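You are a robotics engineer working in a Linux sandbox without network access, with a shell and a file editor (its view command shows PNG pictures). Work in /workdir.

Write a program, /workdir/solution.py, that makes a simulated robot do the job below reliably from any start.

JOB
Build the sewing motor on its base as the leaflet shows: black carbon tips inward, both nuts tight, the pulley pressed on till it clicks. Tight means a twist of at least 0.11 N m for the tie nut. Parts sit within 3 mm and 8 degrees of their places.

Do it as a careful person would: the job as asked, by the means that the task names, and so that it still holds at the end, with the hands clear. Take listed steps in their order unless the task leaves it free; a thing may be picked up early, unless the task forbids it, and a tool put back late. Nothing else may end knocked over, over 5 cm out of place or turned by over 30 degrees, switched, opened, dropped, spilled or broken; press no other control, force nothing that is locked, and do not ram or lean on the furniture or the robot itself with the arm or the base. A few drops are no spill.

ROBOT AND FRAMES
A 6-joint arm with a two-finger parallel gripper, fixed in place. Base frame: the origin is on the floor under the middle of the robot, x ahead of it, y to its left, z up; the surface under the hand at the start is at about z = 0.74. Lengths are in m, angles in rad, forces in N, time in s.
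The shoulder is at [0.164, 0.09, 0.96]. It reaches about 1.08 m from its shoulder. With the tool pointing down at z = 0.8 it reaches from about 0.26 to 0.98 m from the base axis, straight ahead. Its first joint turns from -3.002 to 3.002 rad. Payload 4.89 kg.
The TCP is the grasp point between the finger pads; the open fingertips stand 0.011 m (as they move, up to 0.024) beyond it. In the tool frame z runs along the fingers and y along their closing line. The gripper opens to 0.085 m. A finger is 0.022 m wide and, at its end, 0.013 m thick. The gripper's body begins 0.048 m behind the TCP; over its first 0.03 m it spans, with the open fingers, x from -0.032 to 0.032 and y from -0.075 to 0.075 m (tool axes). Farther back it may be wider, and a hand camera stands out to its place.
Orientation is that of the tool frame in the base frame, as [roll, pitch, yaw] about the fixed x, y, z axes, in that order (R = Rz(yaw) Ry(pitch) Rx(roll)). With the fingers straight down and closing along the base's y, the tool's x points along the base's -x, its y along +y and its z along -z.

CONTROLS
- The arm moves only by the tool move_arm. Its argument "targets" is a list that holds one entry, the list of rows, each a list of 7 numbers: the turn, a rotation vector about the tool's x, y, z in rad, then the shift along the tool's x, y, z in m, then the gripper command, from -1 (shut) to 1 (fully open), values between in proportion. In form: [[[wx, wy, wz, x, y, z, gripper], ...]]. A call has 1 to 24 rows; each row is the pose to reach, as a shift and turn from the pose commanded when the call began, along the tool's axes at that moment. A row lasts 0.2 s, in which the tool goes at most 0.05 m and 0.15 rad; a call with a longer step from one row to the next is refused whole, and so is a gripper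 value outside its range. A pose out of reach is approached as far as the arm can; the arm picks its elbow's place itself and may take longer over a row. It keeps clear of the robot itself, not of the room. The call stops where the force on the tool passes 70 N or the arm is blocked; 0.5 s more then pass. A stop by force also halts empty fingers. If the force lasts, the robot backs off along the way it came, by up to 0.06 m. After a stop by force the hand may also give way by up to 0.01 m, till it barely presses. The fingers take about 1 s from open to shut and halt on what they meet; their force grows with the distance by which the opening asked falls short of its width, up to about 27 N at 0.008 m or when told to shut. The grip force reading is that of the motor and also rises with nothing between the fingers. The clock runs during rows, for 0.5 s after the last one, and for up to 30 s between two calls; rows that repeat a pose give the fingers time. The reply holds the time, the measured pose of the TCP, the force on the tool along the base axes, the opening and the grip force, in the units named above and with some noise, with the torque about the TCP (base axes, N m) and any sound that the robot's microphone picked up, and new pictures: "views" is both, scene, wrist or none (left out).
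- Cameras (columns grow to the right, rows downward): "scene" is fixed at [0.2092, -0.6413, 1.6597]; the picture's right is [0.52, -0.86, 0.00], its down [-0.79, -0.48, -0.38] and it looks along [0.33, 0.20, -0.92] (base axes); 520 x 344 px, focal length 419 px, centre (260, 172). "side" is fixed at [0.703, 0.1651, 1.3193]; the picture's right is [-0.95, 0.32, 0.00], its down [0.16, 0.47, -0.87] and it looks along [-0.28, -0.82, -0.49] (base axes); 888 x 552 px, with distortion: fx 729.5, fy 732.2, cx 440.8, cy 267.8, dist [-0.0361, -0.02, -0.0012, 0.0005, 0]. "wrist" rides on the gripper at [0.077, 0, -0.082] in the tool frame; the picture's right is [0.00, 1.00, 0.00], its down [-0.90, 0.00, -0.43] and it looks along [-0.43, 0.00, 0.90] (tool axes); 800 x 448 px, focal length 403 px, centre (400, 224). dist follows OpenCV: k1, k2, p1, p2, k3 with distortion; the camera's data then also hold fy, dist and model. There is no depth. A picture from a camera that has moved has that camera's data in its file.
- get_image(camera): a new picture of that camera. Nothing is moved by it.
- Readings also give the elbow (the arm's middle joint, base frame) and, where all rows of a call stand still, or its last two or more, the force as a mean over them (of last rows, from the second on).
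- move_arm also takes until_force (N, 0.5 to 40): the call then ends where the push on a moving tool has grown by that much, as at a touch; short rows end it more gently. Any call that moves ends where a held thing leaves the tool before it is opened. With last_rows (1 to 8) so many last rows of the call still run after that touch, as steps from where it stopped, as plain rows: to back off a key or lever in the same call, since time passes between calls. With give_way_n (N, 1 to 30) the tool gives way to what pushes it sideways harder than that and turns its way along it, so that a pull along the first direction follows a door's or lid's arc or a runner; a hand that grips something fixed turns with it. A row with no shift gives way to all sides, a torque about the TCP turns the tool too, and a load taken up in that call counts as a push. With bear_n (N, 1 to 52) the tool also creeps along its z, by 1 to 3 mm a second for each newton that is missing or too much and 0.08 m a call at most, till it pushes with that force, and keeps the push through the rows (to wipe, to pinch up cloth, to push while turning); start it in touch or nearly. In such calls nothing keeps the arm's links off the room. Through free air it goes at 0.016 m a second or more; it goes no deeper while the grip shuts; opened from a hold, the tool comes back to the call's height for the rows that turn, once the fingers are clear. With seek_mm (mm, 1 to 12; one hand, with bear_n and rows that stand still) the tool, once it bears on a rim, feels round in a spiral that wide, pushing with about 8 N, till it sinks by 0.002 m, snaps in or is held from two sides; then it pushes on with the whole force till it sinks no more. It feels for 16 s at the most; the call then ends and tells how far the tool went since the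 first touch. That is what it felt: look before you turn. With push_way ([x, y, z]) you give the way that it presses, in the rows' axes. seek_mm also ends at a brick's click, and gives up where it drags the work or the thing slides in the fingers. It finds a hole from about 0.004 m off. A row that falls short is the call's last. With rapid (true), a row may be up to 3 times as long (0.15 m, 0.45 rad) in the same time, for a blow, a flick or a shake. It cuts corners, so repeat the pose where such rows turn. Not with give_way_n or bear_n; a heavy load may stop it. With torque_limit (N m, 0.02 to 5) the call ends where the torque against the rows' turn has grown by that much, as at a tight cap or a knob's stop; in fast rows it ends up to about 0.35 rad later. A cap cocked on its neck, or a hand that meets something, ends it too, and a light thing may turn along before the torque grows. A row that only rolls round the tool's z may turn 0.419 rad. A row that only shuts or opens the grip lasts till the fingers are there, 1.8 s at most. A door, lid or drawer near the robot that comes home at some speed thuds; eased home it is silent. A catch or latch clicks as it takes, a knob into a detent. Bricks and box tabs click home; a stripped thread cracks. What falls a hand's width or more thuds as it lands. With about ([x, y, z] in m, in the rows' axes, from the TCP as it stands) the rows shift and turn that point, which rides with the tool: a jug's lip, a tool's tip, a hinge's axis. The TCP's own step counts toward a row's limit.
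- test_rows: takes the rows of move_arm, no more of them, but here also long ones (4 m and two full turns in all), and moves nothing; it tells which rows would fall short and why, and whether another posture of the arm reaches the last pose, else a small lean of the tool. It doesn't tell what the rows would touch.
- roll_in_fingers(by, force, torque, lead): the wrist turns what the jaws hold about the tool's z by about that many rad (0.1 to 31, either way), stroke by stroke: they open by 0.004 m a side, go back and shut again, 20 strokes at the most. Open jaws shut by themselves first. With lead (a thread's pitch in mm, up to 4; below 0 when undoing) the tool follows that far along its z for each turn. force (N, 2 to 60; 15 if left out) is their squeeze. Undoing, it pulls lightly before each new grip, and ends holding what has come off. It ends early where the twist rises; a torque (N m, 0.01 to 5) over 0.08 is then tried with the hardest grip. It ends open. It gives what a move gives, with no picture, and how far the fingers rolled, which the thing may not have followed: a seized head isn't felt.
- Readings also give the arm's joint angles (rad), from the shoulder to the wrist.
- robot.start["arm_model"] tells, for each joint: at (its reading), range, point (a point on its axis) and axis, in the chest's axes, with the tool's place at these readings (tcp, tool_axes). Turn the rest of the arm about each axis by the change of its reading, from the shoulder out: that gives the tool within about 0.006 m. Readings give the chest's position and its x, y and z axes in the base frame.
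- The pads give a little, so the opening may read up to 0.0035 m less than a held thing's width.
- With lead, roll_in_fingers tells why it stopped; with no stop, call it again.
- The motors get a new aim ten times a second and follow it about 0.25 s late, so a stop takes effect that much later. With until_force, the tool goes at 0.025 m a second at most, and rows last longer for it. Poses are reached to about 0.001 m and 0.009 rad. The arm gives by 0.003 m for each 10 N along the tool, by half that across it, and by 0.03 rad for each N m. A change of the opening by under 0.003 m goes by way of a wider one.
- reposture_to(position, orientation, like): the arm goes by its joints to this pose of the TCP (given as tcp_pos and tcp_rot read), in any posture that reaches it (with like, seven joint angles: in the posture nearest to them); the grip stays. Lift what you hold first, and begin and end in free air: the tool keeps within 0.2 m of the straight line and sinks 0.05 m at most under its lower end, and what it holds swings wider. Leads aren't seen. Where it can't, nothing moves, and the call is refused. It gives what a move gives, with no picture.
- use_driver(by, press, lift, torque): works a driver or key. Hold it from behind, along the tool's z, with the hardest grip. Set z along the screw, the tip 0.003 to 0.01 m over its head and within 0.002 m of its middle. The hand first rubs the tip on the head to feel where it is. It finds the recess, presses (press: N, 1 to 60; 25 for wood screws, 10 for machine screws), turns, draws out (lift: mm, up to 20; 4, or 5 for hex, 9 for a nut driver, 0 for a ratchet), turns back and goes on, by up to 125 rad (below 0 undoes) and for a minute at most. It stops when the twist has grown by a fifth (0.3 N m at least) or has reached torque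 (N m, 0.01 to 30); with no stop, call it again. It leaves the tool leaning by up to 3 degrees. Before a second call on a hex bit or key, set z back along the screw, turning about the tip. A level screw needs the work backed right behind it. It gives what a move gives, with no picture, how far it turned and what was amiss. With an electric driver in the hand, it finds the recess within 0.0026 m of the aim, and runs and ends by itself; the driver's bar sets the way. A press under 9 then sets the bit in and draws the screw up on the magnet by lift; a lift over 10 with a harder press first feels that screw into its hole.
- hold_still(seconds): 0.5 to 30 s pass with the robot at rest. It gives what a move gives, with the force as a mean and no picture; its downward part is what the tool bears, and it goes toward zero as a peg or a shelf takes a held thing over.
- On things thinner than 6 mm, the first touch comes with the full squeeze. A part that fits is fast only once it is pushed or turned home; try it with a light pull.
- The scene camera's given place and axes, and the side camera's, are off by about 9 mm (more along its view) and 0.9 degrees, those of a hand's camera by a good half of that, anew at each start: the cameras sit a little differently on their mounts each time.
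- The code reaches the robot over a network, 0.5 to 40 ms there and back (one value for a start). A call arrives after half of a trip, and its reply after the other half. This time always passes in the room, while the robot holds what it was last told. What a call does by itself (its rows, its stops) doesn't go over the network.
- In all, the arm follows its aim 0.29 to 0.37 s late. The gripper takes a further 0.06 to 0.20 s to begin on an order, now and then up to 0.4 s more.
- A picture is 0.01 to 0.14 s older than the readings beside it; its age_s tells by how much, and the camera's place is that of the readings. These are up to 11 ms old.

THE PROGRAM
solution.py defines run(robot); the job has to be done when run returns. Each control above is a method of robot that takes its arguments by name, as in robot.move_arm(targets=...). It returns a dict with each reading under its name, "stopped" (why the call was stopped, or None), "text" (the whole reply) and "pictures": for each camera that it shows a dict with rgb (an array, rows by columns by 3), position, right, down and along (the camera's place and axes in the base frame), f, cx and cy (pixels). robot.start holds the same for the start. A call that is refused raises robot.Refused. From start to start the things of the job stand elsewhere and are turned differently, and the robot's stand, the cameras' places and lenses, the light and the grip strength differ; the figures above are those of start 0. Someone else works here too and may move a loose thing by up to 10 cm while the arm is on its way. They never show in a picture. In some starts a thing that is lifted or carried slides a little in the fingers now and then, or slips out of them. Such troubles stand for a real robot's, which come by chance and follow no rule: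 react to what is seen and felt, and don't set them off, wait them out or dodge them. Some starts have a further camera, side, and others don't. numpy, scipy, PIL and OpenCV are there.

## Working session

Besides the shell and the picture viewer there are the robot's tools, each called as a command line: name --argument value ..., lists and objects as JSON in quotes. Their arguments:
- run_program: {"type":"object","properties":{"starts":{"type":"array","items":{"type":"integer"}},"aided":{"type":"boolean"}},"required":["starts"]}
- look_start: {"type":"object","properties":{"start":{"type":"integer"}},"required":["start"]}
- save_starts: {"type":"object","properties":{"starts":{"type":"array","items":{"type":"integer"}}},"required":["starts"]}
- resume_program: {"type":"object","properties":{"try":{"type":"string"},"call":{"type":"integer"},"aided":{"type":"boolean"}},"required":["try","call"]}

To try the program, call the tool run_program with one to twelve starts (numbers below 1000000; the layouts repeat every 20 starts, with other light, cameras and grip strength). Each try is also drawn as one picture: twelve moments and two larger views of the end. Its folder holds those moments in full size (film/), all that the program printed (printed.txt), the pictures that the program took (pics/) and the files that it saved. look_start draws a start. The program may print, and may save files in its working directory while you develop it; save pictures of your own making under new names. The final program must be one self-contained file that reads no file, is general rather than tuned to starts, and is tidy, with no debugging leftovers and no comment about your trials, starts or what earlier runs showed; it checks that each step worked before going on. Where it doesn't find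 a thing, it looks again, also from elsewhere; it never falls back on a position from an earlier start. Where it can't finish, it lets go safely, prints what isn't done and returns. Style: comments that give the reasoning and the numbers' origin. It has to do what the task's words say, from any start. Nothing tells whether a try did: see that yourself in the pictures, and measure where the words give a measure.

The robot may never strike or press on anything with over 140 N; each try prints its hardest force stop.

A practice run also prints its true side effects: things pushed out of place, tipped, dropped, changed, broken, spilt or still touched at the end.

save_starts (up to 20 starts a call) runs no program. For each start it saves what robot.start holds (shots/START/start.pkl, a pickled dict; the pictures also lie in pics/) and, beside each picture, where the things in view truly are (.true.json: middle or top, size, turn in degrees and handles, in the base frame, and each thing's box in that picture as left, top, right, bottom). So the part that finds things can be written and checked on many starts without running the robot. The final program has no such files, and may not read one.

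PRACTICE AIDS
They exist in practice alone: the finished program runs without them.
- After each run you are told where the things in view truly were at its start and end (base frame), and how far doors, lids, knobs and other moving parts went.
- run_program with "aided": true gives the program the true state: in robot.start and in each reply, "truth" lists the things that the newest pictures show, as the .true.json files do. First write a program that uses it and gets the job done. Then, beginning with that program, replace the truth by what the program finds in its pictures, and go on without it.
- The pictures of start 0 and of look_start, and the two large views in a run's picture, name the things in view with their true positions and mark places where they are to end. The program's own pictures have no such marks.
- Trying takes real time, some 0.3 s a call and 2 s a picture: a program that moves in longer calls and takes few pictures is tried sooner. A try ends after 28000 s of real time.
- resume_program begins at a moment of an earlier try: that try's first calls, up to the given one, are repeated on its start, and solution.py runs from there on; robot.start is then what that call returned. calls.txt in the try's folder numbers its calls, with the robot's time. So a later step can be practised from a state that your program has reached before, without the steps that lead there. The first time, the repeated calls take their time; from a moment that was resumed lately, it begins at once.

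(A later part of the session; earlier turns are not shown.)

```bash
cd /workdir; cat dev/src/70_job.py; cat dev/debug.py dev/x6.py dev/x7.py dev/build.sh dev/lg.sh dev/lg2.sh
```

```text
# ---------------------------------------------------------------- the job

# The leaflet's steps: each part's seat on the base, and the height at which its foot can first meet something.
NUT_START, NUT_HOME, PITCH = 108.3, 103.1, 0.8  # the tie rods' thread
STEPS = [(BRUSH, upright((0, 15.1, 20.3)), 34), (BRUSH, upright((0, -15.1, 20.3), np.pi), 34),
         (RING, upright((0, 0, 48.6)), 53), (ARMATURE, upright((0, 0, 20.4)), 79),
         (FAN, upright((0, 0, 82.5)), 128), (SHELL, upright((0, 0, 29.4)), 128), (COVER, upright((0, 0, 93.3)), 128),
         (NUT, upright((ROD_X, 0, NUT_START)), 117), (NUT, upright((-ROD_X, 0, NUT_START)), 117),
         (PULLEY, upright((0, 0, 116)), 128)]

TIGHT = 0.18  # N m: the task asks for 0.11, and the wrist reads the twist to about 0.03


class Job:
    def __init__(self, robot):
        self.arm = Arm(robot)
        self.bench = Bench(self.arm)
        # The part in the fingers, the grip on it, its pose in the hand, and where it was taken from.
        self.held = self.grip = self.in_hand = self.origin = None
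        self.to_do = [*(f"mount the {shape.name}" for shape, *_ in STEPS), "tighten both nuts", "press the pulley home"]

    def holding(self):
        """The held part's pose; raises Mishap if the fingers have lost it."""
        part, pose = self.held, self.arm.pose @ self.in_hand
        if self.arm.opening < self.grip.width - 4:
            # It fell somewhere on the way from where it was last felt.
            part.pose, self.held = shifted(pose, (part.pose[:3, 3] - pose[:3, 3]) / 2), None
            raise Mishap(f"the {part.shape.name} has left the fingers")
        part.pose = pose
        return pose

    def take(self, part, grip):
        arm, bench, shape = self.arm, self.bench, part.shape
        hand = part.pose @ grip.hand
        depth = carry(part.pose, shape.body)[:, 2].max() - lowest(hand, grip.width)
        arm.grip = grip.opening
        # Someone may have moved things: look from high up, and again from just above the part.
        bench.travel(bench.lifted(shifted(hand, (0, 0, depth + 10))))
        if not bench.check([arm.look()]):
            raise Mishap("something is not where it was")
        arm.go(shifted(hand, (0, 0, depth + 10)))
        # One slanted picture can't improve on the three that found a fallen part.
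        part.sure = bench.measure(part if lean_of(hand) > 3.1 else copy(part), [arm.look()], bench.things(but=part))
        if not part.sure:
            raise Mishap(f"the {shape.name} is not where it was")
        hand, part.sure = part.pose @ grip.hand, False
        part.gripped.append(hand)
        arm.go(shifted(hand, (0, 0, depth + 4)))
        if arm.feel(hand, 4, 4):
            if arm.pose[2, 3] > hand[2, 3] + 2:
                raise Mishap("the fingers met something")
            arm.go(shifted(arm.pose, (0, 0, 0.7)))
        arm.set_grip(SHUT)
        if abs(arm.opening - grip.width) > 2.5:
            raise Mishap(f"the fingers did not close on the {shape.name}")
        self.held, self.grip, self.origin = part, grip, part.pose
        # The fingers centre the part between them.
        self.in_hand = inverse(arm.pose) @ part.pose
        self.in_hand[1, 3] -= (self.in_hand @ grip.hand)[1, 3]

    def carry_to(self, pose):
        """Up, across and down, till the held part has that pose."""
        hand = pose @ inverse(self.in_hand)
        hang = max(hand[2, 3] - carry(pose, self.held.shape.body)[:, 2].min(), 25)
        self.arm.go(self.bench.lifted(self.arm.aim, hang))
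        self.holding()
        self.bench.travel(hand, hang)
        self.holding()

    def lower(self, goal):
        """Feels down till the held part is at the goal, and round for the hole where it is caught
        on a rim. Returns whether it went in."""
        arm, shape = self.arm, self.held.shape

        def over():
            return self.holding()[2, 3] - goal[2, 3]

        # Harder than this, a push on its rim tips the wide ring in the fingers.
        step = 1 if shape is RING else 2
        arm.feel_down(over() + 5, 3, step)
        # A ring that has tipped rests on both sides and tells no way: later steps also try either way.
        for sway in (0, 0, 0, 0, 0, 1, -2, 0, 2.5, -3, 1.5, 0):
            if shape in (RING, SHELL) and 1.2 < over() < 7:
                arm.nudge(self.holding()[:3, 3], sway * goal[:3, 0])
        for reach in (2, 3):
            if over() > 4.5 and shape is not RING:
                arm.seek(10, reach)
                arm.feel_down(over() + 5, 3, step)
        # A slide in the fingers that was too small to see brings a part home a little early.
        return over() < 4.5

    def let_go(self):
        """Opens the fingers just enough and lifts them clear."""
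        arm, part = self.arm, self.held
        self.holding()
        arm.set_grip(min(self.grip.opening, self.grip.width + (4 if part.shape is BRUSH else 10)))
        self.held = None
        depth = carry(part.pose, part.shape.body)[:, 2].max() - lowest(arm.aim, self.grip.width)
        arm.go(shifted(arm.aim, (0, 0, depth + 10)), step=10)

    def set_down(self, pose):
        """Puts the held part down in that pose: on the felt, or the armature into its holder."""
        into_holder = self.held.shape is ARMATURE and lean_of(pose) < 0.2
        self.carry_to(shifted(pose, (0, 0, 30 if into_holder else 10)))
        if into_holder:
            self.lower(pose)
        else:
            self.arm.feel_down(25, 2, 1.5)
            self.arm.go(shifted(self.arm.pose, (0, 0, 0.5)))
        self.let_go()

    def aligned(self, seat, height):
        """The held part's pose at that height over its seat. Where two headings fit, it takes the
        one that spares the wrist."""
        goal = self.bench.base.pose @ shifted(seat, (0, 0, height - seat[2, 3]))

        def cost(pose):
            heading = heading_of(pose @ inverse(self.in_hand))
            return self.arm.strain(heading) + abs(wrapped(heading - heading_of(self.arm.aim)))
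        return min((goal @ upright((0, 0, 0), turn) for turn in ([0] if self.held.shape is BRUSH else [0, np.pi])), key=cost)

    def hand_over(self, seat, height):
        return self.aligned(seat, height) @ inverse(self.in_hand)

    def sight(self):
        """Checks the hold on the part, and the base's place under it."""
        bench, shape, view = self.bench, self.held.shape, self.arm.look()
        pose = self.holding()
        # The part may have slid down in the fingers; one picture tells by how much to about 1 mm.
        fits = [rated(shape, shifted(pose, (0, 0, -slide)), [view], (0.5, 0.5, 2, 1e-5, 1e-5, 1e-5))
                for slide in (0, 2.5, 5, 7.5, 10)]
        merit, slid = best_of(fits)
        slide = pose[2, 3] - slid[2, 3] - 0.8  # a part that hasn't slid measures that much
        if merit > 0.25 and slide > 2:
            pose = shifted(pose, (0, 0, -slide))
        if shape is RING:
            pose = turned_to_coils(pose, [view], bench.things())
        self.in_hand = inverse(self.arm.pose) @ pose
        bench.base.sure = bench.measure(bench.base, [view], [*bench.things(but=bench.base), (shape, pose)])
        if not bench.base.sure:
            raise Mishap("the base is not where it was")

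    def insert(self, seat, entry):
        """Brings the held part into its seat, by eye and then by feel."""
        arm = self.arm
        for _ in range(3):
            self.carry_to(self.aligned(seat, TRAVEL))
            self.sight()
            if entry + 30 < TRAVEL:
                arm.go(self.hand_over(seat, TRAVEL))
                if arm.feel(self.hand_over(seat, entry + 6), 4, 5):
                    raise Mishap("the way down is not free")
                self.sight()
            arm.go(self.hand_over(seat, entry + 5))
            if self.lower(self.bench.base.pose @ seat):
                return
        raise Mishap(f"the {self.held.shape.name} does not go in")

    def seated(self, part, seat):
        """Whether the part, as last measured, is in its seat, whichever way it is turned."""
        off = inverse(self.bench.base.pose @ seat) @ part.pose
        return np.linalg.norm(part.shape.middle(off) - part.shape.middle(np.eye(4))) < 2.3 and lean_of(off) < 0.09

    def turned_right(self, part, seat):
        # The rails hold a brush square, so only its carbon's side is in question.
        turn = wrapped(yaw_of(part.pose) - yaw_of(self.bench.base.pose @ seat), part.shape.period or 1e-9)
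        return abs(turn) < (0.3 if part.shape is BRUSH else 0.08)

    def inspect(self, part, seat):
        """Measures a part that was just let go of in the motor. Returns whether it sits right."""
        bench, shape = self.bench, part.shape
        part.sure = True
        views = bench.inspect_base()
        goal, others = bench.base.pose @ seat, bench.things(but=part)
        if shape is RING:
            goal = turned_to_coils(goal, views, others)
        # The seat is weighed against the part being caught on a rim, askew or back to front.
        # It was felt to go in, so those need a clearly better fit to be believed.
        rivals = [settle(shape, shifted(goal, (0, 0, rise)), views, others) for rise in (0, 7)]
        if shape is BRUSH:
            rivals.append(rated(shape, goal @ upright((0, 0, 0), np.pi), views, SNUG, others))
        merit, pose = rated(shape, goal, views, SNUG, others)
        _, part.pose = best_of([(merit + 0.1, pose), *rivals])
        part.sure = merit > FAINT and self.seated(part, seat)
        return part.sure and self.turned_right(part, seat)

    def recover(self, mishap=None):
        """Gets the hand empty and clear; what it holds goes back where it was."""
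        if mishap:
            print(f"Starting the step afresh: {mishap}.")
        with suppress(Mishap):
            if self.held:
                self.set_down(self.origin)
        self.held = None
        if self.arm.grip == SHUT:
            self.arm.set_grip(self.arm.opening + 10)
        self.arm.go(self.bench.lifted(self.arm.aim))

    def mount(self, shape, seat, entry):
        """One step of the leaflet, begun afresh after each mishap."""
        bench = self.bench
        part = next(part for part in bench.loose if part.shape is shape)
        for _ in range(15):
            try:
                bench.find_missing()
                in_seat = self.seated(part, seat)
                if in_seat and self.turned_right(part, seat):
                    break
                planner = Planner(bench, part)
                grip = planner.upright_grip()
                if grip is None:
                    grip, pose = planner.move()
                    self.take(part, grip)
                    self.set_down(pose)
                    continue
                self.take(part, grip)
                if in_seat and shape is RING:
                    self.sight()
                    self.arm.go(self.hand_over(seat, seat[2, 3] + 0.7), step=5)
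                else:
                    self.insert(seat, entry)
                self.let_go()
                if self.inspect(part, seat):
                    break
            except Mishap as mishap:
                self.recover(mishap)
        else:
            raise Stuck(f"the {shape.name} would not go into its place")
        bench.loose.remove(part)
        bench.built.append((shape, seat))

    def turn_nut(self, index, by):
        """Screws one of the mounted nuts on. Returns how far it turned, and whether it is tight."""
        arm, bench = self.arm, self.bench
        seat = bench.built[index][1]

        def hand():
            return min((bench.base.pose @ seat @ standing_grip(NUT, turn).hand for turn in (0, np.pi)),
                       key=lambda pose: abs(wrapped(heading_of(pose) - heading_of(arm.aim))))
        arm.grip = GRIPS[NUT][0] + 10
        bench.travel(shifted(hand(), (0, 0, 25)), 0)
        if not bench.measure(bench.base, [arm.look()]):
            bench.inspect_base()
        arm.go(shifted(hand(), (0, 0, 14)))
        arm.feel(hand(), 4, 4)
        turned, tight = arm.screw(by, TIGHT, PITCH)
        arm.go(shifted(arm.aim, (0, 0, 20)))
        height = max(seat[2, 3] - PITCH * turned / (2 * np.pi), NUT_HOME + 1)
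        bench.built[index] = NUT, upright((*seat[:2, 3], height))
        return turned, tight

    def tighten_nuts(self):
        """Runs the nuts down in turn, as one tightened alone tips the cover up under the other.
        They are done when one has stayed tight while the other was tightened."""
        nuts = [index for index, (shape, _) in enumerate(self.bench.built) if shape is NUT]
        other_tight = False
        for index in nuts * 8:
            try:
                turned, tight = self.turn_nut(index, 16)
            except Mishap as mishap:
                self.recover(mishap)
                turned, tight = 0, False
            if other_tight and tight and turned < 0.5:
                return
            other_tight = tight
        raise Stuck("the nuts do not get tight")

    def press_pulley(self):
        """Presses on the pulley with the shut fingers, harder each time, till its click is heard."""
        arm, bench = self.arm, self.bench
        for force in (12, 25, 40):
            if arm.clicked:
                break
            try:
                bench.inspect_base()
                arm.grip = SHUT
                bench.travel(bench.lifted(hand_down(bench.base.pose[:3, 3], heading_of(arm.aim))))
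                arm.feel_down(22, force, 1)
                arm.go(bench.lifted(arm.aim))
            except Mishap as mishap:
                self.recover(mishap)
        if not arm.clicked:
            raise Stuck("the pulley does not click")

    def build(self):
        self.bench.survey(self.arm.reply["pictures"]["scene"])
        for shape, seat, entry in STEPS:
            if shape is PULLEY:
                self.tighten_nuts()
                self.to_do.remove("tighten both nuts")
                self.arm.clicked = False
            self.mount(shape, seat, entry)
            self.to_do.remove(f"mount the {shape.name}")
        self.press_pulley()
        self.to_do.remove("press the pulley home")

    def withdraw(self):
        """Ends with the hand empty, open and well above the work."""
        self.recover()
        self.arm.go(self.bench.lifted(self.arm.aim, 100))
        self.arm.set_grip(OPEN)


def run(robot):
    job = Job(robot)
    for phase in (job.build, job.withdraw):
        try:
            phase()
        except (Stuck, Mishap, robot.Refused) as trouble:
            print(f"Giving up: {trouble}.")
    print(f"Not done: {', '.join(job.to_do)}." if job.to_do else "The motor is built.")

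# ---- development only
import pickle, builtins, time as _time, traceback
np.set_printoptions(precision=2,suppress=True,linewidth=170)
NOTES=[]; COUNT=[0]; JOB=[None]; _LOG=open('log.txt','w')
def print(*a,**k):
    k.setdefault('file',_LOG); builtins.print(*a,**k); _LOG.flush()
_look=Arm.look
def _logged_look(self):
    pic=self.robot.get_image; got=[]
    class R:
        def get_image(s,**k): got.append(pic(**k)); return got[-1]
    robot=self.robot; self.robot=R()
    try: v=_look(self)
    finally: self.robot=robot
    COUNT[0]+=1; v.n=COUNT[0]; j=JOB[0]
    pickle.dump(dict(png=cv2.imencode('.png',v.rgb)[1],given=v.given,f=v.f,centre=v.centre,opening=v.opening,mount=self.mount,reading=self.reading,time=self.reply['time'],truth=got[0].get('truth'),
        balance=v.balance,held=j and j.held and (j.held.shape.name,j.in_hand),things=j and j.bench.base and [(s.name,p) for s,p in j.bench.things(but=j.held)]),open(f'view{v.n:03d}.pk','wb'))
    return v
Arm.look=_logged_look
def note(v,things,label,about=None):
    NOTES.append((v.n,[(s.name,p) for s,p in things],label,about)); pickle.dump(NOTES,open('notes.pk','wb'))
def _extra(r): return r['text'].split('chest axes')[-1].split(']]',1)[-1].replace('\n',';')[:230]
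def _rel(p):
    j=JOB[0]; r=inverse(j.bench.base.pose)@p; return f'{r[:3,3]} lean {np.degrees(lean_of(r)):.1f} yaw {np.degrees(yaw_of(r)):.1f}'
def _wrap(cls,name,after):
    f=getattr(cls,name,None)
    if f is None: return
    def g(self,*a,**k):
        try: out=f(self,*a,**k)
        except (Mishap,Stuck) as e:
            if not getattr(e,'told',0): e.told=1; print(f"{JOB[0].arm.reply['time']:.0f} !! {name} {type(e).__name__}: {e} | view {COUNT[0]} hand {JOB[0].arm.pose[:3,3]} w {JOB[0].arm.opening:.1f}")
            raise
        t=after(self,out,*a,**k)
        if t: print(f"{JOB[0].arm.reply['time']:.0f} {name} {t}")
        return out
    setattr(cls,name,g)
_held=lambda: _rel(JOB[0].arm.pose@JOB[0].in_hand) if JOB[0].held else JOB[0].arm.pose[:3,3]
_wrap(Arm,'feel',lambda s,o,*a,**k: o and f"{_held()} {'SNAP' if 'heard' in s.reply['text'] else ''} {_extra(s.reply) if 'heard' in s.reply['text'] else ''}")
_wrap(Arm,'seek',lambda s,o,*a,**k: f"{_held()} {str(s.reply['stopped'])[:40]}")
_wrap(Arm,'screw',lambda s,o,*a,**k: f"{o} hand {_rel(s.pose)} {_extra(s.reply)}")
_wrap(Arm,'go',lambda s,o,*a,**k: 'heard' in s.reply['text'] and _extra(s.reply))
_fit=fit; LAST=[0,0]
def fit(*a,**k):
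    out=_fit(*a,**k); LAST[:]=out[::-1]; return out
_coils=turned_to_coils
def turned_to_coils(*a):
    LAST[1]=_coils(*a); return LAST[1]
_measure=Bench.measure
def _logged_measure(self,thing,views,*a,**k):
    old=thing.pose; out=_measure(self,thing,views,*a,**k); d=inverse(old)@LAST[1]
    if not out or LAST[0]<0.42 or np.linalg.norm(d[:3,3])>2.5: print(f"   measure {thing.shape.name} views {[v.n for v in views]} sup {LAST[0]:.2f} moved {d[:3,3]} {np.degrees(turn_of(d))}")
    return out
Bench.measure=_logged_measure
def _spot(s,o,p,m,r,views):
    if o[1] is None: return f"{p.shape.name} none"
    note(views[1],[(p.shape,o[1])],f'{o[0]:.2f}'); return f"{p.shape.name} r{r} views {views[0].n}-{views[-1].n} merit {o[0]:.2f} mid {p.shape.middle(o[1])} lean {np.degrees(lean_of(o[1])):.0f}"
_wrap(Bench,'spot',_spot)
_wrap(Arm,'nudge',lambda s,o,*a,**k: f"{_held()[:22]} F {s.reply['wrist_force']} M {s.reply['moment']}")
_wrap(Planner,'move',lambda s,o: f"{s.shape.name} lean {np.degrees(lean_of(s.part.pose)):.0f} -> {np.degrees(lean_of(o[1])):.0f} swing {180-np.degrees(lean_of(s.part.pose@o[0].hand)):.0f} w {o[0].width:.1f} to {carry(inverse(s.bench.tray.pose),s.shape.middle(o[1]))}")
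_best=best_of; BEST=[0]
def best_of(found):
    out=_best(found); BEST[0]=out[0]; return out
_wrap(Bench,'survey',lambda s,o,*a: f"mount {s.arm.mount[:3,3]} level {s.level:.1f} base {s.base.pose[:3,3]} {np.degrees(yaw_of(s.base.pose)):.0f}")
_wrap(Bench,'find',lambda s,o,p,*a,**k: f"{p.shape.name} {p.pose[:3,3]} lean {np.degrees(lean_of(p.pose)):.0f} view {COUNT[0]}")
_wrap(Job,'take',lambda s,o,p,*a: f"== {p.shape.name} at {p.pose[:3,3]} w {s.arm.opening:.1f} F {s.arm.reply['finger_force']} view {COUNT[0]}")
_wrap(Job,'inspect',lambda s,o,p,*a: f"{p.shape.name} {o} {BEST[0]:.2f} {_rel(p.pose)} view {COUNT[0]}")
for _n in ('insert','let_go','mount','turn_nut','set_down','carry_to','press_pulley'): _wrap(Job,_n,lambda *a,**k: None)
_init=Job.__init__
def _logged_init(self,robot): _init(self,robot); JOB[0]=self
Job.__init__=_logged_init
_run=run
def run(robot):
    try: _run(robot)
    except Exception: print(traceback.format_exc()); builtins.print('CRASH')
    j=JOB[0]; print('END',j.arm.reply['time'],len(j.bench.built),'cpu',round(_time.process_time())); builtins.print('built',len(j.bench.built))

# practice: let parts fall on their way, as a slip would
import random
DROPS={}
_carry=Job.carry_to
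def _carry_drop(self,pose):
    shape=self.held.shape; key=(shape.name,len(self.bench.built))
    if pose[2,3]>self.bench.level+130 and key not in DROPS and shape in WHICH:
        DROPS[key]=1; arm=self.arm
        hand=pose@inverse(self.in_hand); hang=max(hand[2,3]-carry(pose,shape.body)[:,2].min(),25)
        top=self.bench.lifted(arm.aim,hang); P=[*arm.path(arm.aim,top,45),top,*arm.path(top,hand,45),hand,hand,hand,hand]
        k=RNG.randint(1,max(2,len(P)-9)); steps=[inverse(arm.aim)@p for p in P[:24]]
        rows=[[*turn_of(s).round(3).tolist(),*(s[:3,3]/1000).round(4).tolist(),-1 if i<k else min(1,2*(self.grip.width+12)/OPEN-1)] for i,s in enumerate(steps)]
        arm.read(arm.robot.move_arm(targets=[rows],views='none')); arm.aim=arm.pose; arm.set_grip(SHUT)
        print('DROP',shape.name,k,len(P)); self.holding()
    _carry(self,pose)
Job.carry_to=_carry_drop
_mount=Job.mount
def _skip_mount(self,shape,seat,entry):
    if shape is LASTPART or self.arm.reply['time']>1300: raise Stuck('end of practice')
    try: _mount(self,shape,seat,entry)
    except Stuck as e:
        print('GAVE UP',e); builtins.print('gave up',shape.name); self.recover()
        self.bench.loose.remove(next(p for p in self.bench.loose if p.shape is shape))
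        if shape in (ARMATURE,COVER,SHELL): raise
        for p in self.bench.loose: p.sure=True
Job.mount=_skip_mount
Job.tighten_nuts=lambda s:None; Job.press_pulley=lambda s:None
WHICH=(BRUSH,ARMATURE); LASTPART=FAN; RNG=random.Random()
_find=Bench.find
def _true_find(self,part):
    try: _find(self,part)
    finally:
        T=[]
        for n in range(COUNT[0],COUNT[0]-3,-1):
            t=pickle.load(open(f'view{n:03d}.pk','rb'))['truth'] or []
            if isinstance(t,dict): t=t.get('things') or sum([v['things'] if isinstance(v,dict) else v for v in t.values()],[])
            T+=[x for x in t if x['name']==part.shape.name]
        if T:
            t=min(T,key=lambda t:np.linalg.norm(1000*np.array(t['centre'])-part.middle)); print('   TRUE',part.shape.name,'err',(part.middle-1000*np.array(t['centre'])).round(1),'tilt',t.get('tilt'),'est',round(np.degrees(lean_of(part.pose))))
        else: print('   TRUE not in view')
Bench.find=_true_find

def _build(self):
    bench=self.bench; bench.survey(self.arm.reply["pictures"]["scene"])
    part=next(p for p in bench.loose if p.shape is ARMATURE); shape,seat,entry=STEPS[3]
    for k in range(6):
        if self.arm.reply['time']>900: break
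        DROPS.clear()
        _mount(self,shape,seat,entry); print('MOUNTED'); builtins.print('mounted')
        bench.built.pop(); bench.loose.append(part); part.sure=True
        self.take(part,Planner(bench,part).upright_grip()); self.set_down(bench.holder.pose@upright((0,0,0),yaw_of(part.pose)-yaw_of(bench.holder.pose)))
Job.build=_build
#!/bin/bash
cd /workdir && cat dev/src/[0-9]*.py dev/debug.py "$@" > solution.py && python -m pyflakes solution.py 2>/dev/null; python -c "import ast;ast.parse(open('/workdir/solution.py').read())" && wc -l solution.py
#!/bin/bash
# usage: lg.sh prefix starts... ; short logs
p=$1; shift
for k in "$@"; do echo "--- $k"; grep -v "survey\| feel \| find \|^  File\|^    [a-z~^]" runs/${p}_start$k/log.txt | sed 's/carbon //; s/motor //; s/field //; s/belt //; s/tie //; s/end cover/cover/; s/  */ /g' | cut -c1-${W:-120}; done
#!/bin/bash
# usage: lg2.sh prefix starts... ; only the recovery story
p=$1; shift
for k in "$@"; do echo "--- $k"; grep "DROP\|TRUE\| move \|!!\|GAVE\|r16\|inspect.*False\|Error" runs/${p}_start$k/log.txt | grep -v "left the fingers\|left the tool" | sed 's/carbon //; s/motor //; s/field //; s/belt //; s/tie //; s/end cover/cover/; s/  */ /g; s/ | view/ v/; s/Mishap: the//; s/ hand \[.*//' | cut -c1-${W:-100}; done
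```

```bash
cd /workdir; cat /tmp/bash_jobs.1000/cb7f8f0ec10f/cmd 2>/dev/null | head -5; ls /tmp/bash_jobs.1000/cb7f8f0ec10f; ps aux | grep -v grep | grep -i "cut\|tail\|python" | head; dev/build.sh; df -h /workdir | tail -1; du -sh runs
```

```text
pid
stderr
stdout
waiter
agent     2282  0.0  0.0   7696  3304 ?        S    17:40   0:00 tail -22
agent     2283  0.0  0.0   7696  3396 ?        S    17:40   0:00 cut -c1-170
1648 solution.py
/dev/vda        252G  3.3G   78G   4% /
1.8G	runs
```

run_program --starts '[111,114,105,112,100,101,102,103,104,106,107,108]' --aided false

```text
start 111: the program ran to its end; ended at 856 s after 267 calls; force stops 0; side effects: none; picture: runs/019_start111/film.png
truly, at the start (base frame, m): motor base middle [0.611, -0.424, 0.798], turned -165.0 degrees; carbon brush middle [0.445, -0.46, 0.758], turned -135.0 degrees; carbon brush middle [0.412, -0.494, 0.758], turned -135.0 degrees; field ring middle [0.546, -0.581, 0.761], turned 45.0 degrees; armature middle [0.482, -0.645, 0.799], turned 45.0 degrees; motor fan middle [0.486, -0.522, 0.752], turned 45.0 degrees; motor shell middle [0.422, -0.705, 0.78], turned -135.0 degrees; end cover middle [0.422, -0.592, 0.756], turned 45.0 degrees; tie nut middle [0.357, -0.548, 0.754], turned 45.0 degrees; tie nut middle [0.315, -0.59, 0.754], turned 45.0 degrees; belt pulley middle [0.356, -0.653, 0.754], turned 45.0 degrees; motor parts tray middle [0.435, -0.59, 0.754], turned -135.0 degrees
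truly, at the end (base frame, m): motor base middle [0.612, -0.423, 0.798], turned -166.0 degrees; carbon brush middle [0.608, -0.408, 0.773], turned 13.0 degrees; carbon brush middle [0.616, -0.437, 0.773], turned -166.0 degrees; field ring middle [0.612, -0.423, 0.804], turned 14.0 degrees; armature middle [0.612, -0.422, 0.814], turned 108.0 degrees; motor fan middle [0.611, -0.423, 0.829], turned 115.0 degrees; motor shell middle [0.612, -0.423, 0.804], turned -70.0 degrees; end cover middle [0.612, -0.423, 0.844], turned 14.0 degrees; tie nut middle [0.649, -0.414, 0.852], turned 44.0 degrees; tie nut middle [0.575, -0.432, 0.852], turned 97.0 degrees; belt pulley middle [0.612, -0.422, 0.864], turned -15.0 degrees; leaflet middle [0.785, -0.642, 0.873], turned -140.0 degrees; motor parts tray middle [0.435, -0.59, 0.754], turned -135.0 degrees; yellow t-shirt middle [0.994, -0.359, 0.777]
built 10

start 114: the program ran to its end; ended at 943 s after 281 calls; force stops 0; side effects: none; picture: runs/019_start114/film.png
truly, at the start (base frame, m): motor base middle [0.586, -0.397, 0.798], turned -146.0 degrees; carbon brush middle [0.445, -0.46, 0.758], turned -135.0 degrees; carbon brush middle [0.412, -0.494, 0.758], turned -135.0 degrees; field ring middle [0.546, -0.581, 0.761], turned 45.0 degrees; armature middle [0.482, -0.645, 0.799], turned 45.0 degrees; motor fan middle [0.486, -0.522, 0.752], turned 45.0 degrees; motor shell middle [0.422, -0.705, 0.78], turned -135.0 degrees; end cover middle [0.422, -0.592, 0.756], turned 45.0 degrees; tie nut middle [0.357, -0.548, 0.754], turned 45.0 degrees; tie nut middle [0.315, -0.59, 0.754], turned 45.0 degrees; belt pulley middle [0.356, -0.653, 0.754], turned 45.0 degrees; motor parts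 tray middle [0.435, -0.59, 0.754], turned -135.0 degrees
truly, at the end (base frame, m): motor base middle [0.586, -0.397, 0.798], turned -146.0 degrees; carbon brush middle [0.577, -0.385, 0.773], turned 34.0 degrees; carbon brush middle [0.594, -0.41, 0.773], turned -146.0 degrees; field ring middle [0.586, -0.397, 0.804], turned 33.0 degrees; armature middle [0.586, -0.397, 0.814], turned -61.0 degrees; motor fan middle [0.586, -0.397, 0.829], turned -55.0 degrees; motor shell middle [0.586, -0.397, 0.804], turned 137.0 degrees; end cover middle [0.586, -0.397, 0.844], turned 34.0 degrees; tie nut middle [0.617, -0.376, 0.852], turned -109.0 degrees; tie nut middle [0.554, -0.419, 0.852], turned -68.0 degrees; belt pulley middle [0.586, -0.397, 0.864], turned 62.0 degrees; leaflet middle [0.78, -0.619, 0.873], turned -141.0 degrees; motor parts tray middle [0.435, -0.59, 0.754], turned -135.0 degrees
built 10

start 105: the program ran to its end; ended at 894 s after 269 calls; force stops 0; side effects: none; picture: runs/019_start105/film.png
truly, at the start (base frame, m): motor base middle [0.593, -0.369, 0.798], turned -152.0 degrees; carbon brush middle [0.442, -0.456, 0.758], turned -136.0 degrees; carbon brush middle [0.408, -0.489, 0.758], turned -136.0 degrees; field ring middle [0.54, -0.579, 0.761], turned 44.0 degrees; armature middle [0.476, -0.642, 0.799], turned 44.0 degrees; motor fan middle [0.482, -0.519, 0.752], turned 44.0 degrees; motor shell middle [0.415, -0.701, 0.78], turned -136.0 degrees; end cover middle [0.417, -0.588, 0.756], turned 44.0 degrees; tie nut middle [0.352, -0.543, 0.754], turned 44.0 degrees; tie nut middle [0.309, -0.584, 0.754], turned 44.0 degrees; belt pulley middle [0.349, -0.647, 0.754], turned 44.0 degrees
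truly, at the end (base frame, m): motor base middle [0.593, -0.369, 0.798], turned -152.0 degrees; carbon brush middle [0.586, -0.355, 0.773], turned 28.0 degrees; carbon brush middle [0.6, -0.382, 0.773], turned -152.0 degrees; field ring middle [0.594, -0.368, 0.804], turned 28.0 degrees; armature middle [0.593, -0.369, 0.814], turned 117.0 degrees; motor fan middle [0.593, -0.369, 0.829], turned 118.0 degrees; motor shell middle [0.593, -0.368, 0.804], turned 115.0 degrees; end cover middle [0.593, -0.368, 0.844], turned 28.0 degrees; tie nut middle [0.627, -0.351, 0.852], turned -164.0 degrees; tie nut middle [0.56, -0.386, 0.852], turned -65.0 degrees; belt pulley middle [0.593, -0.369, 0.864], turned 29.0 degrees; leaflet middle [0.797, -0.632, 0.873], turned -127.0 degrees; motor parts tray middle [0.429, -0.586, 0.754], turned -136.0 degrees
built 10

start 112: the program ran to its end; ended at 1074 s after 322 calls; force stops 0; side effects: none; picture: runs/019_start112/film.png
truly, at the start (base frame, m): motor base middle [0.583, -0.397, 0.798], turned -155.0 degrees; carbon brush middle [0.445, -0.46, 0.758], turned -135.0 degrees; carbon brush middle [0.411, -0.494, 0.758], turned -135.0 degrees; field ring middle [0.546, -0.581, 0.761], turned 45.0 degrees; armature middle [0.482, -0.645, 0.799], turned 45.0 degrees; motor fan middle [0.486, -0.522, 0.752], turned 45.0 degrees; motor shell middle [0.422, -0.705, 0.78], turned -135.0 degrees; end cover middle [0.422, -0.592, 0.756], turned 45.0 degrees; tie nut middle [0.357, -0.548, 0.754], turned 45.0 degrees; tie nut middle [0.315, -0.591, 0.754], turned 45.0 degrees; belt pulley middle [0.356, -0.653, 0.754], turned 45.0 degrees
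truly, at the end (base frame, m): motor base middle [0.583, -0.396, 0.798], turned -155.0 degrees; carbon brush middle [0.576, -0.383, 0.773], turned 25.0 degrees; carbon brush middle [0.59, -0.411, 0.773], turned -155.0 degrees; field ring middle [0.583, -0.396, 0.804], turned 24.0 degrees; armature middle [0.583, -0.396, 0.814], turned 114.0 degrees; motor fan middle [0.583, -0.396, 0.829], turned 115.0 degrees; motor shell middle [0.583, -0.396, 0.804], turned -65.0 degrees; end cover middle [0.583, -0.396, 0.844], turned 25.0 degrees; tie nut middle [0.549, -0.413, 0.852], turned 94.0 degrees; tie nut middle [0.617, -0.38, 0.852], turned -129.0 degrees; belt pulley middle [0.583, -0.396, 0.864], turned 108.0 degrees; motor parts tray middle [0.435, -0.591, 0.754], turned -135.0 degrees; leaflet middle [0.698, -0.688, 0.873], turned -138.0 degrees
built 10

start 100: the program ran to its end; ended at 907 s after 273 calls; force stops 0; side effects: none; picture: runs/019_start100/film.png
truly, at the start (base frame, m): motor base middle [0.647, -0.435, 0.798], turned -122.0 degrees; carbon brush middle [0.446, -0.455, 0.758], turned -135.0 degrees; carbon brush middle [0.413, -0.489, 0.758], turned -135.0 degrees; field ring middle [0.548, -0.576, 0.761], turned 45.0 degrees; armature middle [0.485, -0.64, 0.799], turned 45.0 degrees; motor fan middle [0.488, -0.517, 0.752], turned 45.0 degrees; motor shell middle [0.425, -0.701, 0.78], turned -135.0 degrees; end cover middle [0.424, -0.588, 0.756], turned 45.0 degrees; tie nut middle [0.359, -0.544, 0.754], turned 45.0 degrees; tie nut middle [0.317, -0.587, 0.754], turned 45.0 degrees; belt pulley middle [0.358, -0.649, 0.754], turned 45.0 degrees
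truly, at the end (base frame, m): motor base middle [0.647, -0.435, 0.798], turned -122.0 degrees; carbon brush middle [0.634, -0.427, 0.773], turned 58.0 degrees; carbon brush middle [0.66, -0.443, 0.773], turned -122.0 degrees; field ring middle [0.647, -0.435, 0.804], turned 58.0 degrees; armature middle [0.647, -0.435, 0.814], turned -32.0 degrees; motor fan middle [0.647, -0.436, 0.829], turned -32.0 degrees; motor shell middle [0.646, -0.435, 0.804], turned 151.0 degrees; end cover middle [0.646, -0.436, 0.844], turned 58.0 degrees; tie nut middle [0.627, -0.467, 0.852], turned -40.0 degrees; tie nut middle [0.667, -0.403, 0.852], turned -84.0 degrees; belt pulley middle [0.647, -0.435, 0.864], turned -121.0 degrees; leaflet middle [0.796, -0.646, 0.873], turned -123.0 degrees; motor parts tray middle [0.437, -0.586, 0.754], turned -135.0 degrees; yellow t-shirt middle [0.994, -0.359, 0.777]
built 10

start 101: the program ran to its end; ended at 938 s after 276 calls; force stops 0; side effects: none; picture: runs/019_start101/film.png
truly, at the start (base frame, m): motor base middle [0.625, -0.426, 0.798], turned -155.0 degrees; carbon brush middle [0.45, -0.463, 0.758], turned -134.0 degrees; carbon brush middle [0.417, -0.498, 0.758], turned -134.0 degrees; field ring middle [0.553, -0.583, 0.761], turned 46.0 degrees; armature middle [0.491, -0.648, 0.799], turned 46.0 degrees; motor fan middle [0.493, -0.525, 0.752], turned 46.0 degrees; motor shell middle [0.432, -0.709, 0.78], turned -134.0 degrees; end cover middle [0.43, -0.596, 0.756], turned 46.0 degrees; tie nut middle [0.364, -0.553, 0.754], turned 46.0 degrees; tie nut middle [0.322, -0.597, 0.754], turned 46.0 degrees; belt pulley middle [0.364, -0.658, 0.754], turned 46.0 degrees
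truly, at the end (base frame, m): motor base middle [0.624, -0.425, 0.798], turned -155.0 degrees; carbon brush middle [0.629, -0.438, 0.773], turned -154.0 degrees; carbon brush middle [0.617, -0.411, 0.773], turned 25.0 degrees; field ring middle [0.623, -0.424, 0.804], turned 24.0 degrees; armature middle [0.623, -0.424, 0.814], turned 114.0 degrees; motor fan middle [0.624, -0.425, 0.829], turned 115.0 degrees; motor shell middle [0.623, -0.424, 0.804], turned -66.0 degrees; end cover middle [0.623, -0.424, 0.844], turned 25.0 degrees; tie nut middle [0.589, -0.441, 0.852], turned 108.0 degrees; tie nut middle [0.658, -0.409, 0.852], turned -132.0 degrees; belt pulley middle [0.623, -0.424, 0.864], turned 51.0 degrees; motor parts tray middle [0.442, -0.594, 0.754], turned -134.0 degrees; leaflet middle [0.702, -0.729, 0.873], turned -136.0 degrees; yellow t-shirt middle [0.994, -0.359, 0.777]
built 10

start 102: the program ran to its end; ended at 886 s after 272 calls; force stops 0; side effects: none; picture: runs/019_start102/film.png
truly, at the start (base frame, m): motor base middle [0.586, -0.401, 0.798], turned -133.0 degrees; carbon brush middle [0.445, -0.46, 0.758], turned -135.0 degrees; carbon brush middle [0.412, -0.494, 0.758], turned -135.0 degrees; field ring middle [0.546, -0.581, 0.761], turned 45.0 degrees; armature middle [0.482, -0.645, 0.799], turned 45.0 degrees; motor fan middle [0.486, -0.522, 0.752], turned 45.0 degrees; motor shell middle [0.422, -0.705, 0.78], turned -135.0 degrees; end cover middle [0.422, -0.592, 0.756], turned 45.0 degrees; tie nut middle [0.357, -0.548, 0.754], turned 45.0 degrees; tie nut middle [0.315, -0.59, 0.754], turned 45.0 degrees; belt pulley middle [0.356, -0.653, 0.754], turned 45.0 degrees
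truly, at the end (base frame, m): motor base middle [0.587, -0.401, 0.798], turned -133.0 degrees; carbon brush middle [0.576, -0.39, 0.773], turned 47.0 degrees; carbon brush middle [0.597, -0.411, 0.773], turned -134.0 degrees; field ring middle [0.587, -0.401, 0.804], turned 46.0 degrees; armature middle [0.587, -0.401, 0.814], turned -44.0 degrees; motor fan middle [0.587, -0.4, 0.829], turned -43.0 degrees; motor shell middle [0.587, -0.4, 0.804], turned 133.0 degrees; end cover middle [0.587, -0.4, 0.844], turned 47.0 degrees; tie nut middle [0.561, -0.428, 0.852], turned -48.0 degrees; tie nut middle [0.613, -0.373, 0.852], turned -110.0 degrees; belt pulley middle [0.587, -0.401, 0.864], turned -107.0 degrees; motor parts tray middle [0.435, -0.59, 0.754], turned -135.0 degrees; leaflet middle [0.719, -0.681, 0.873], turned -132.0 degrees
built 10

start 103: the program ran to its end; ended at 549 s after 234 calls; force stops 0; side effects: none; picture: runs/019_start103/film.png
truly, at the start (base frame, m): motor base middle [0.605, -0.425, 0.798], turned -127.0 degrees; carbon brush middle [0.446, -0.459, 0.758], turned -141.0 degrees; carbon brush middle [0.409, -0.489, 0.758], turned -141.0 degrees; field ring middle [0.532, -0.591, 0.761], turned 39.0 degrees; armature middle [0.462, -0.647, 0.799], turned 39.0 degrees; motor fan middle [0.48, -0.526, 0.752], turned 39.0 degrees; motor shell middle [0.396, -0.701, 0.78], turned -141.0 degrees; end cover middle [0.408, -0.588, 0.756], turned 39.0 degrees; tie nut middle [0.348, -0.537, 0.754], turned 39.0 degrees; tie nut middle [0.302, -0.575, 0.754], turned 39.0 degrees; belt pulley middle [0.335, -0.641, 0.754], turned 39.0 degrees
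truly, at the end (base frame, m): motor base middle [0.605, -0.425, 0.798], turned -127.0 degrees; carbon brush middle [0.593, -0.416, 0.773], turned 52.0 degrees; carbon brush middle [0.618, -0.435, 0.773], turned -127.0 degrees; field ring middle [0.605, -0.425, 0.804], turned 64.0 degrees; armature middle [0.605, -0.425, 0.814], turned -26.0 degrees; motor fan middle [0.605, -0.425, 0.829], turned -27.0 degrees; motor shell middle [0.605, -0.426, 0.804], turned 173.0 degrees; end cover middle [0.431, -0.617, 0.756], turned 38.0 degrees; tie nut middle [0.349, -0.537, 0.754], turned 39.0 degrees; tie nut middle [0.302, -0.575, 0.754], turned 39.0 degrees; belt pulley middle [0.336, -0.641, 0.754], turned 39.0 degrees; motor parts tray middle [0.421, -0.588, 0.754], turned -141.0 degrees; leaflet middle [0.741, -0.673, 0.873], turned -144.0 degrees; green long-sleeved top middle [0.424, -0.923, 0.769]
built 6

start 104: the program ran to its end; ended at 1030 s after 333 calls; force stops 0; side effects: none; picture: runs/019_start104/film.png
truly, at the start (base frame, m): motor base middle [0.589, -0.428, 0.798], turned -132.0 degrees; carbon brush middle [0.438, -0.453, 0.758], turned -135.0 degrees; carbon brush middle [0.404, -0.487, 0.758], turned -135.0 degrees; field ring middle [0.538, -0.575, 0.761], turned 45.0 degrees; armature middle [0.474, -0.639, 0.799], turned 45.0 degrees; motor fan middle [0.479, -0.516, 0.752], turned 45.0 degrees; motor shell middle [0.414, -0.699, 0.78], turned -135.0 degrees; end cover middle [0.414, -0.585, 0.756], turned 45.0 degrees; tie nut middle [0.349, -0.541, 0.754], turned 45.0 degrees; tie nut middle [0.307, -0.584, 0.754], turned 45.0 degrees; belt pulley middle [0.347, -0.646, 0.754], turned 45.0 degrees
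truly, at the end (base frame, m): motor base middle [0.589, -0.428, 0.798], turned -133.0 degrees; carbon brush middle [0.578, -0.418, 0.773], turned 47.0 degrees; carbon brush middle [0.601, -0.439, 0.773], turned -132.0 degrees; field ring middle [0.589, -0.428, 0.804], turned 46.0 degrees; armature middle [0.589, -0.428, 0.814], turned -53.0 degrees; motor fan middle [0.589, -0.429, 0.829], turned -43.0 degrees; motor shell middle [0.589, -0.429, 0.804], turned 130.0 degrees; end cover middle [0.588, -0.429, 0.844], turned 47.0 degrees; tie nut middle [0.563, -0.456, 0.852], turned -69.0 degrees; tie nut middle [0.614, -0.4, 0.852], turned 23.0 degrees; belt pulley middle [0.589, -0.428, 0.864], turned 47.0 degrees; motor parts tray middle [0.427, -0.584, 0.754], turned -135.0 degrees; leaflet middle [0.711, -0.719, 0.873], turned -134.0 degrees
built 10

start 106: the program ran to its end; ended at 1016 s after 337 calls; force stops 0; side effects: none; picture: runs/019_start106/film.png
truly, at the start (base frame, m): motor base middle [0.605, -0.384, 0.798], turned -154.0 degrees; carbon brush middle [0.449, -0.464, 0.758], turned -135.0 degrees; carbon brush middle [0.415, -0.497, 0.758], turned -135.0 degrees; field ring middle [0.548, -0.586, 0.761], turned 45.0 degrees; armature middle [0.484, -0.649, 0.799], turned 45.0 degrees; motor fan middle [0.489, -0.526, 0.752], turned 45.0 degrees; motor shell middle [0.424, -0.709, 0.78], turned -135.0 degrees; end cover middle [0.424, -0.596, 0.756], turned 45.0 degrees; tie nut middle [0.36, -0.551, 0.754], turned 45.0 degrees; tie nut middle [0.317, -0.593, 0.754], turned 45.0 degrees; belt pulley middle [0.357, -0.656, 0.754], turned 45.0 degrees; motor parts tray middle [0.437, -0.594, 0.754], turned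 -135.0 degrees
truly, at the end (base frame, m): motor base middle [0.605, -0.383, 0.798], turned -154.0 degrees; carbon brush middle [0.598, -0.37, 0.773], turned 25.0 degrees; carbon brush middle [0.612, -0.397, 0.773], turned -155.0 degrees; field ring middle [0.605, -0.384, 0.804], turned 27.0 degrees; armature middle [0.604, -0.384, 0.814], turned 115.0 degrees; motor fan middle [0.605, -0.383, 0.829], turned 10.0 degrees; motor shell middle [0.604, -0.383, 0.804], turned -65.0 degrees; end cover middle [0.604, -0.383, 0.844], turned 26.0 degrees; tie nut middle [0.639, -0.367, 0.852], turned -115.0 degrees; tie nut middle [0.571, -0.4, 0.852], turned 164.0 degrees; belt pulley middle [0.604, -0.383, 0.864], turned 26.0 degrees; motor parts tray middle [0.437, -0.594, 0.754], turned -135.0 degrees; leaflet middle [0.703, -0.7, 0.873], turned -134.0 degrees; yellow t-shirt middle [0.994, -0.359, 0.777]
built 10

start 107: the program ran to its end; ended at 1325 s after 420 calls; force stops 0; side effects: none; picture: runs/019_start107/film.png
truly, at the start (base frame, m): motor base middle [0.598, -0.381, 0.798], turned -130.0 degrees; carbon brush middle [0.445, -0.46, 0.758], turned -135.0 degrees; carbon brush middle [0.412, -0.494, 0.758], turned -135.0 degrees; field ring middle [0.546, -0.581, 0.761], turned 45.0 degrees; armature middle [0.482, -0.645, 0.799], turned 45.0 degrees; motor fan middle [0.486, -0.522, 0.752], turned 45.0 degrees; motor shell middle [0.422, -0.705, 0.78], turned -135.0 degrees; end cover middle [0.422, -0.592, 0.756], turned 45.0 degrees; tie nut middle [0.357, -0.548, 0.754], turned 45.0 degrees; tie nut middle [0.315, -0.59, 0.754], turned 45.0 degrees; belt pulley middle [0.356, -0.653, 0.754], turned 45.0 degrees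; motor parts tray middle [0.435, -0.59, 0.754], turned -135.0 degrees
truly, at the end (base frame, m): motor base middle [0.598, -0.381, 0.798], turned -130.0 degrees; carbon brush middle [0.586, -0.37, 0.773], turned 50.0 degrees; carbon brush middle [0.609, -0.391, 0.773], turned -130.0 degrees; field ring middle [0.598, -0.38, 0.804], turned 50.0 degrees; armature middle [0.598, -0.381, 0.814], turned -44.0 degrees; motor fan middle [0.598, -0.381, 0.829], turned -40.0 degrees; motor shell middle [0.598, -0.381, 0.804], turned 142.0 degrees; end cover middle [0.598, -0.381, 0.844], turned 50.0 degrees; tie nut middle [0.622, -0.352, 0.852], turned -89.0 degrees; tie nut middle [0.573, -0.41, 0.852], turned 167.0 degrees; belt pulley middle [0.598, -0.381, 0.864], turned 22.0 degrees; motor parts tray middle [0.435, -0.59, 0.754], turned -135.0 degrees; leaflet middle [0.738, -0.705, 0.873], turned -131.0 degrees; yellow t-shirt middle [0.994, -0.359, 0.777]
built 10

start 108: the program ran to its end; ended at 935 s after 287 calls; force stops 0; side effects: none; picture: runs/019_start108/film.png
truly, at the start (base frame, m): motor base middle [0.578, -0.381, 0.798], turned -170.0 degrees; carbon brush middle [0.445, -0.46, 0.758], turned -135.0 degrees; carbon brush middle [0.412, -0.494, 0.758], turned -135.0 degrees; field ring middle [0.546, -0.581, 0.761], turned 45.0 degrees; armature middle [0.482, -0.645, 0.799], turned 45.0 degrees; motor fan middle [0.486, -0.522, 0.752], turned 45.0 degrees; motor shell middle [0.422, -0.705, 0.78], turned -135.0 degrees; end cover middle [0.422, -0.592, 0.756], turned 45.0 degrees; tie nut middle [0.357, -0.548, 0.754], turned 45.0 degrees; tie nut middle [0.315, -0.59, 0.754], turned 45.0 degrees; belt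 pulley middle [0.356, -0.653, 0.754], turned 45.0 degrees
truly, at the end (base frame, m): motor base middle [0.578, -0.381, 0.798], turned -170.0 degrees; carbon brush middle [0.575, -0.367, 0.773], turned 10.0 degrees; carbon brush middle [0.58, -0.396, 0.773], turned -170.0 degrees; field ring middle [0.578, -0.382, 0.804], turned 10.0 degrees; armature middle [0.578, -0.382, 0.814], turned 85.0 degrees; motor fan middle [0.578, -0.382, 0.829], turned 100.0 degrees; motor shell middle [0.579, -0.381, 0.804], turned -66.0 degrees; end cover middle [0.578, -0.381, 0.844], turned 10.0 degrees; tie nut middle [0.541, -0.388, 0.852], turned 100.0 degrees; tie nut middle [0.616, -0.374, 0.852], turned 35.0 degrees; belt pulley middle [0.578, -0.382, 0.864], turned 31.0 degrees; motor parts tray middle [0.435, -0.59, 0.754], turned -135.0 degrees; leaflet middle [0.772, -0.67, 0.873], turned -140.0 degrees
built 10
```

```bash
cd /workdir; tail -22 /tmp/bash_jobs.1000/cb7f8f0ec10f/stdout; cat runs/019_start103/log.txt | cut -c1-260
```

```text
                g,part.pose=Planner(b,part).move(); k+=1
                if shape.height<shape.radius and lean_of(part.pose)<1.45: part.pose=upright((*part.middle[:2],b.level+FELT))
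        except Stuck: k=f'X{k}{start}'
        res.append(k)
    print(shape.name,lean,roll,*res,f'{(time.time()-t)/N:.1f}s',flush=True)
carbon brush 90 0 1 2 2 1 1 2 2 2 1 2 1 1 1 2 1 2 3.4s
carbon brush 90 90 1 2 1 1 1 1 1 1 2 1 2 1 1 1 1 1 3.0s
carbon brush 90 180 1 2 2 1 2 1 1 1 1 2 2 1 2 2 2 1 3.6s
carbon brush 90 270 1 1 1 2 2 2 2 2 1 1 1 1 1 1 2 1 3.3s
carbon brush 180 0 3 2 2 2 2 2 2 2 3 2 2 2 2 2 2 2 5.3s
field ring 90 0 2 1 2 1 2 1 1 2 1 1 1 2 1 2 1 2 2.9s
field ring 180 0 2 2 2 2 2 2 2 2 2 2 2 2 2 2 2 2 3.5s
armature 90 0 2 1 2 1 2 2 2 1 1 2 2 1 2 2 1 2 2.0s
motor fan 140 0 2 1 2 1 2 1 1 1 2 2 2 2 1 2 1 1 3.7s
motor fan 180 0 2 2 2 2 2 2 2 2 2 2 2 2 2 2 2 2 6.2s
motor shell 90 0 1 2 1 1 2 1 2 2 1 1 1 2 1 2 1 1 2.5s
end cover 155 90 5 5 5 5 5 5 5 5 5 5 5 5 5 5 5 5 43.2s
end cover 180 0 2 2 2 2 2 2 2 2 2 2 2 2 2 2 2 2 13.7s
tie nut 90 0 2 1 1 1 2 1 2 1 2 1 1 1 2 1 1 2 12.9s
tie nut 180 0 2 2 2 2 2 2 2 2 2 2 2 2 2 2 2 2 12.8s
belt pulley 90 0 1 2 1 2 1 2 1 2 1 1 2 1 2 1 2 1 7.3s
belt pulley 180 0 2 2 2 2 2 2 2 2 2 2 2 2 2 2 2 2 8.9s
67 survey mount [-0.69  4.12 -2.6 ] level 739.9 base [ 605.32 -424.72  739.93] 53
83 take == carbon brush at [ 446.08 -459.22  745.43] w 12.6 F 41.6 view 12
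103 feel [-0.22 15.6  22.88] lean 0.1 yaw 0.1  
112 inspect carbon brush True 0.63 [ 0.1  14.77 20.39] lean 0.8 yaw -1.0 view 16
130 take == carbon brush at [ 408.46 -489.02  745.43] w 12.6 F 41.9 view 18
144 feel [ -1.64 -16.27  33.6 ] lean 0.1 yaw 179.9  
149 seek [ -0.71 -14.49  26.5 ] lean 0.4 yaw 179.9 stopped in row 4: it sank and bears agai
150 feel [ -0.71 -14.49  26.5 ] lean 0.4 yaw 179.9  
154 seek [ -0.37 -15.07  20.6 ] lean 0.4 yaw 179.9 stopped in row 4: it sank and bears agai
155 feel [ -0.45 -15.13  20.6 ] lean 0.4 yaw 179.9  
164 inspect carbon brush True 0.59 [ -0.17 -14.64  20.37] lean 0.3 yaw -179.2 view 22
182 take == field ring at [ 532.9  -590.65  745.43] w 43.9 F 40.8 view 24
196 feel [-0.64 -1.14 52.69] lean 0.2 yaw -180.0  
198 nudge [-0.61 -1.22 52.39] le F [0.2, 1.4, 3.0] M [0.0, 0.07, -0.01]
200 nudge [-0.1  -1.85 52.29] le F [-0.9, -1.0, 2.8] M [-0.1, 0.05, -0.02]
202 nudge [-0.04 -1.93 52.29] le F [-1.3, 0.4, 3.3] M [-0.11, 0.02, -0.05]
203 nudge [ 0.4  -1.4  52.19] le F [-0.3, -0.3, 3.1] M [-0.15, 0.02, 0.03]
205 nudge [ 1.05 -0.03 49.39] le F [-2.7, -1.1, -1.5] M [0.02, 0.05, 0.02]
214 inspect field ring True 0.70 [ 0.38 -0.42 48.38] lean 0.4 yaw 0.1 view 28
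232 take == armature at [ 462.23 -647.11  745.43] w 5.9 F 40.5 view 30
251 feel [ 0.53  1.21 34.2 ] lean 0.1 yaw -179.9  
268 seek [ 0.5 -0.1 33.4] lean 0.1 yaw -179.0 None
269 feel [ 0.36  0.62 33.5 ] lean 0.1 yaw -180.0  
286 seek [-0.76  2.64 33.39] lean 0.4 yaw 179.1 None
288 feel [-0.19  2.7  33.69] lean 0.5 yaw 179.5  
306 feel [-0.48 -0.63 19.99] lean 0.1 yaw -179.5  
315 inspect armature True 0.67 [ 0.05  0.04 20.52] lean 0.1 yaw 0.0 view 36
   measure motor fan views [38] sup 0.07 moved [1.12 0.33 0.  ] [-0.    0.    0.01]
324 !! take Mishap: the motor fan is not where it was | view 38 hand [ 477.56 -524.62  793.37] w 30.0
Starting the step afresh: the motor fan is not where it was.
336 spot motor fan r150 views 39-41 merit 0.73 mid [ 520.87 -588.13  751.93] lean 0
354 spot motor fan r16 views 42-44 merit 0.71 mid [ 520.83 -588.23  751.93] lean 0
354 find motor fan [ 520.83 -588.23  745.43] lean 0 view 44
366 take == motor fan at [ 520.97 -588.28  745.43] w 13.9 F 42.7 view 46
380 feel [ 0.51  0.09 82.4 ] lean 0.2 yaw 180.0  
389 inspect motor fan True 0.82 [ 0.39  0.25 82.47] lean 0.2 yaw -0.1 view 49
403 take == motor shell at [ 395.95 -700.2   745.43] w 55.8 F 40.2 view 51
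405 !! go Mishap: stopped in row 5: the held thing left the tool; the commanded pose is now the measured one | view 51 hand [ 392.67 -700.83  945.89] w 0.0
Starting the step afresh: stopped in row 5: the held thing left the tool; the commanded pose is now the measured one.
406 !! carry_to Mishap: the motor shell has left the fingers | view 51 hand [ 392.57 -700.83  945.89] w 0.0
418 spot motor shell r150 views 52-54 merit 0.53 mid [ 401.03 -696.09  779.43] lean 0
437 spot motor shell r16 views 55-57 merit 0.53 mid [ 400.98 -696.07  779.43] lean 0
437 find motor shell [ 400.98 -696.07  745.43] lean 0 view 57
452 take == motor shell at [ 400.89 -696.17  745.43] w 55.5 F 40.2 view 59
469 feel [-0.02  1.53 52.4 ] lean 0.1 yaw -179.7  
482 seek [-1.24  0.03 29.3 ] lean 0.6 yaw -179.7 stopped in row 4: it sank and bears agai
483 feel [-1.15 -0.56 29.3 ] lean 0.5 yaw -179.6  
491 inspect motor shell True 0.75 [-0.52 -0.51 29.25] lean 0.1 yaw 0.2 view 62
510 take == end cover at [ 408.23 -587.83  745.43] w 16.9 F 42.1 view 64
512 !! go Mishap: stopped in row 5: the held thing left the tool; the commanded pose is now the measured one | view 64 hand [ 406.76 -587.62  911.06] w 0.1
Starting the step afresh: stopped in row 5: the held thing left the tool; the commanded pose is now the measured one.
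513 !! carry_to Mishap: the end cover has left the fingers | view 64 hand [ 406.76 -587.72  913.76] w 0.1
524 spot end cover r150 views 65-67 merit 0.70 mid [ 431.23 -616.86  755.93] lean 0
540 spot end cover r16 views 68-70 merit 0.78 mid [ 430.82 -616.99  755.93] lean 0
540 find end cover [ 430.82 -616.99  745.43] lean 0 view 70
540 !! move Stuck: the end cover lies where the fingers cannot get at it | view 70 hand [ 428.07 -615.52  836.77] w 85.0
Giving up: the end cover lies where the fingers cannot get at it.
Not done: mount the end cover, mount the tie nut, mount the tie nut, mount the belt pulley, tighten both nuts, press the pulley home.
END 549.2 6 cpu 142
```

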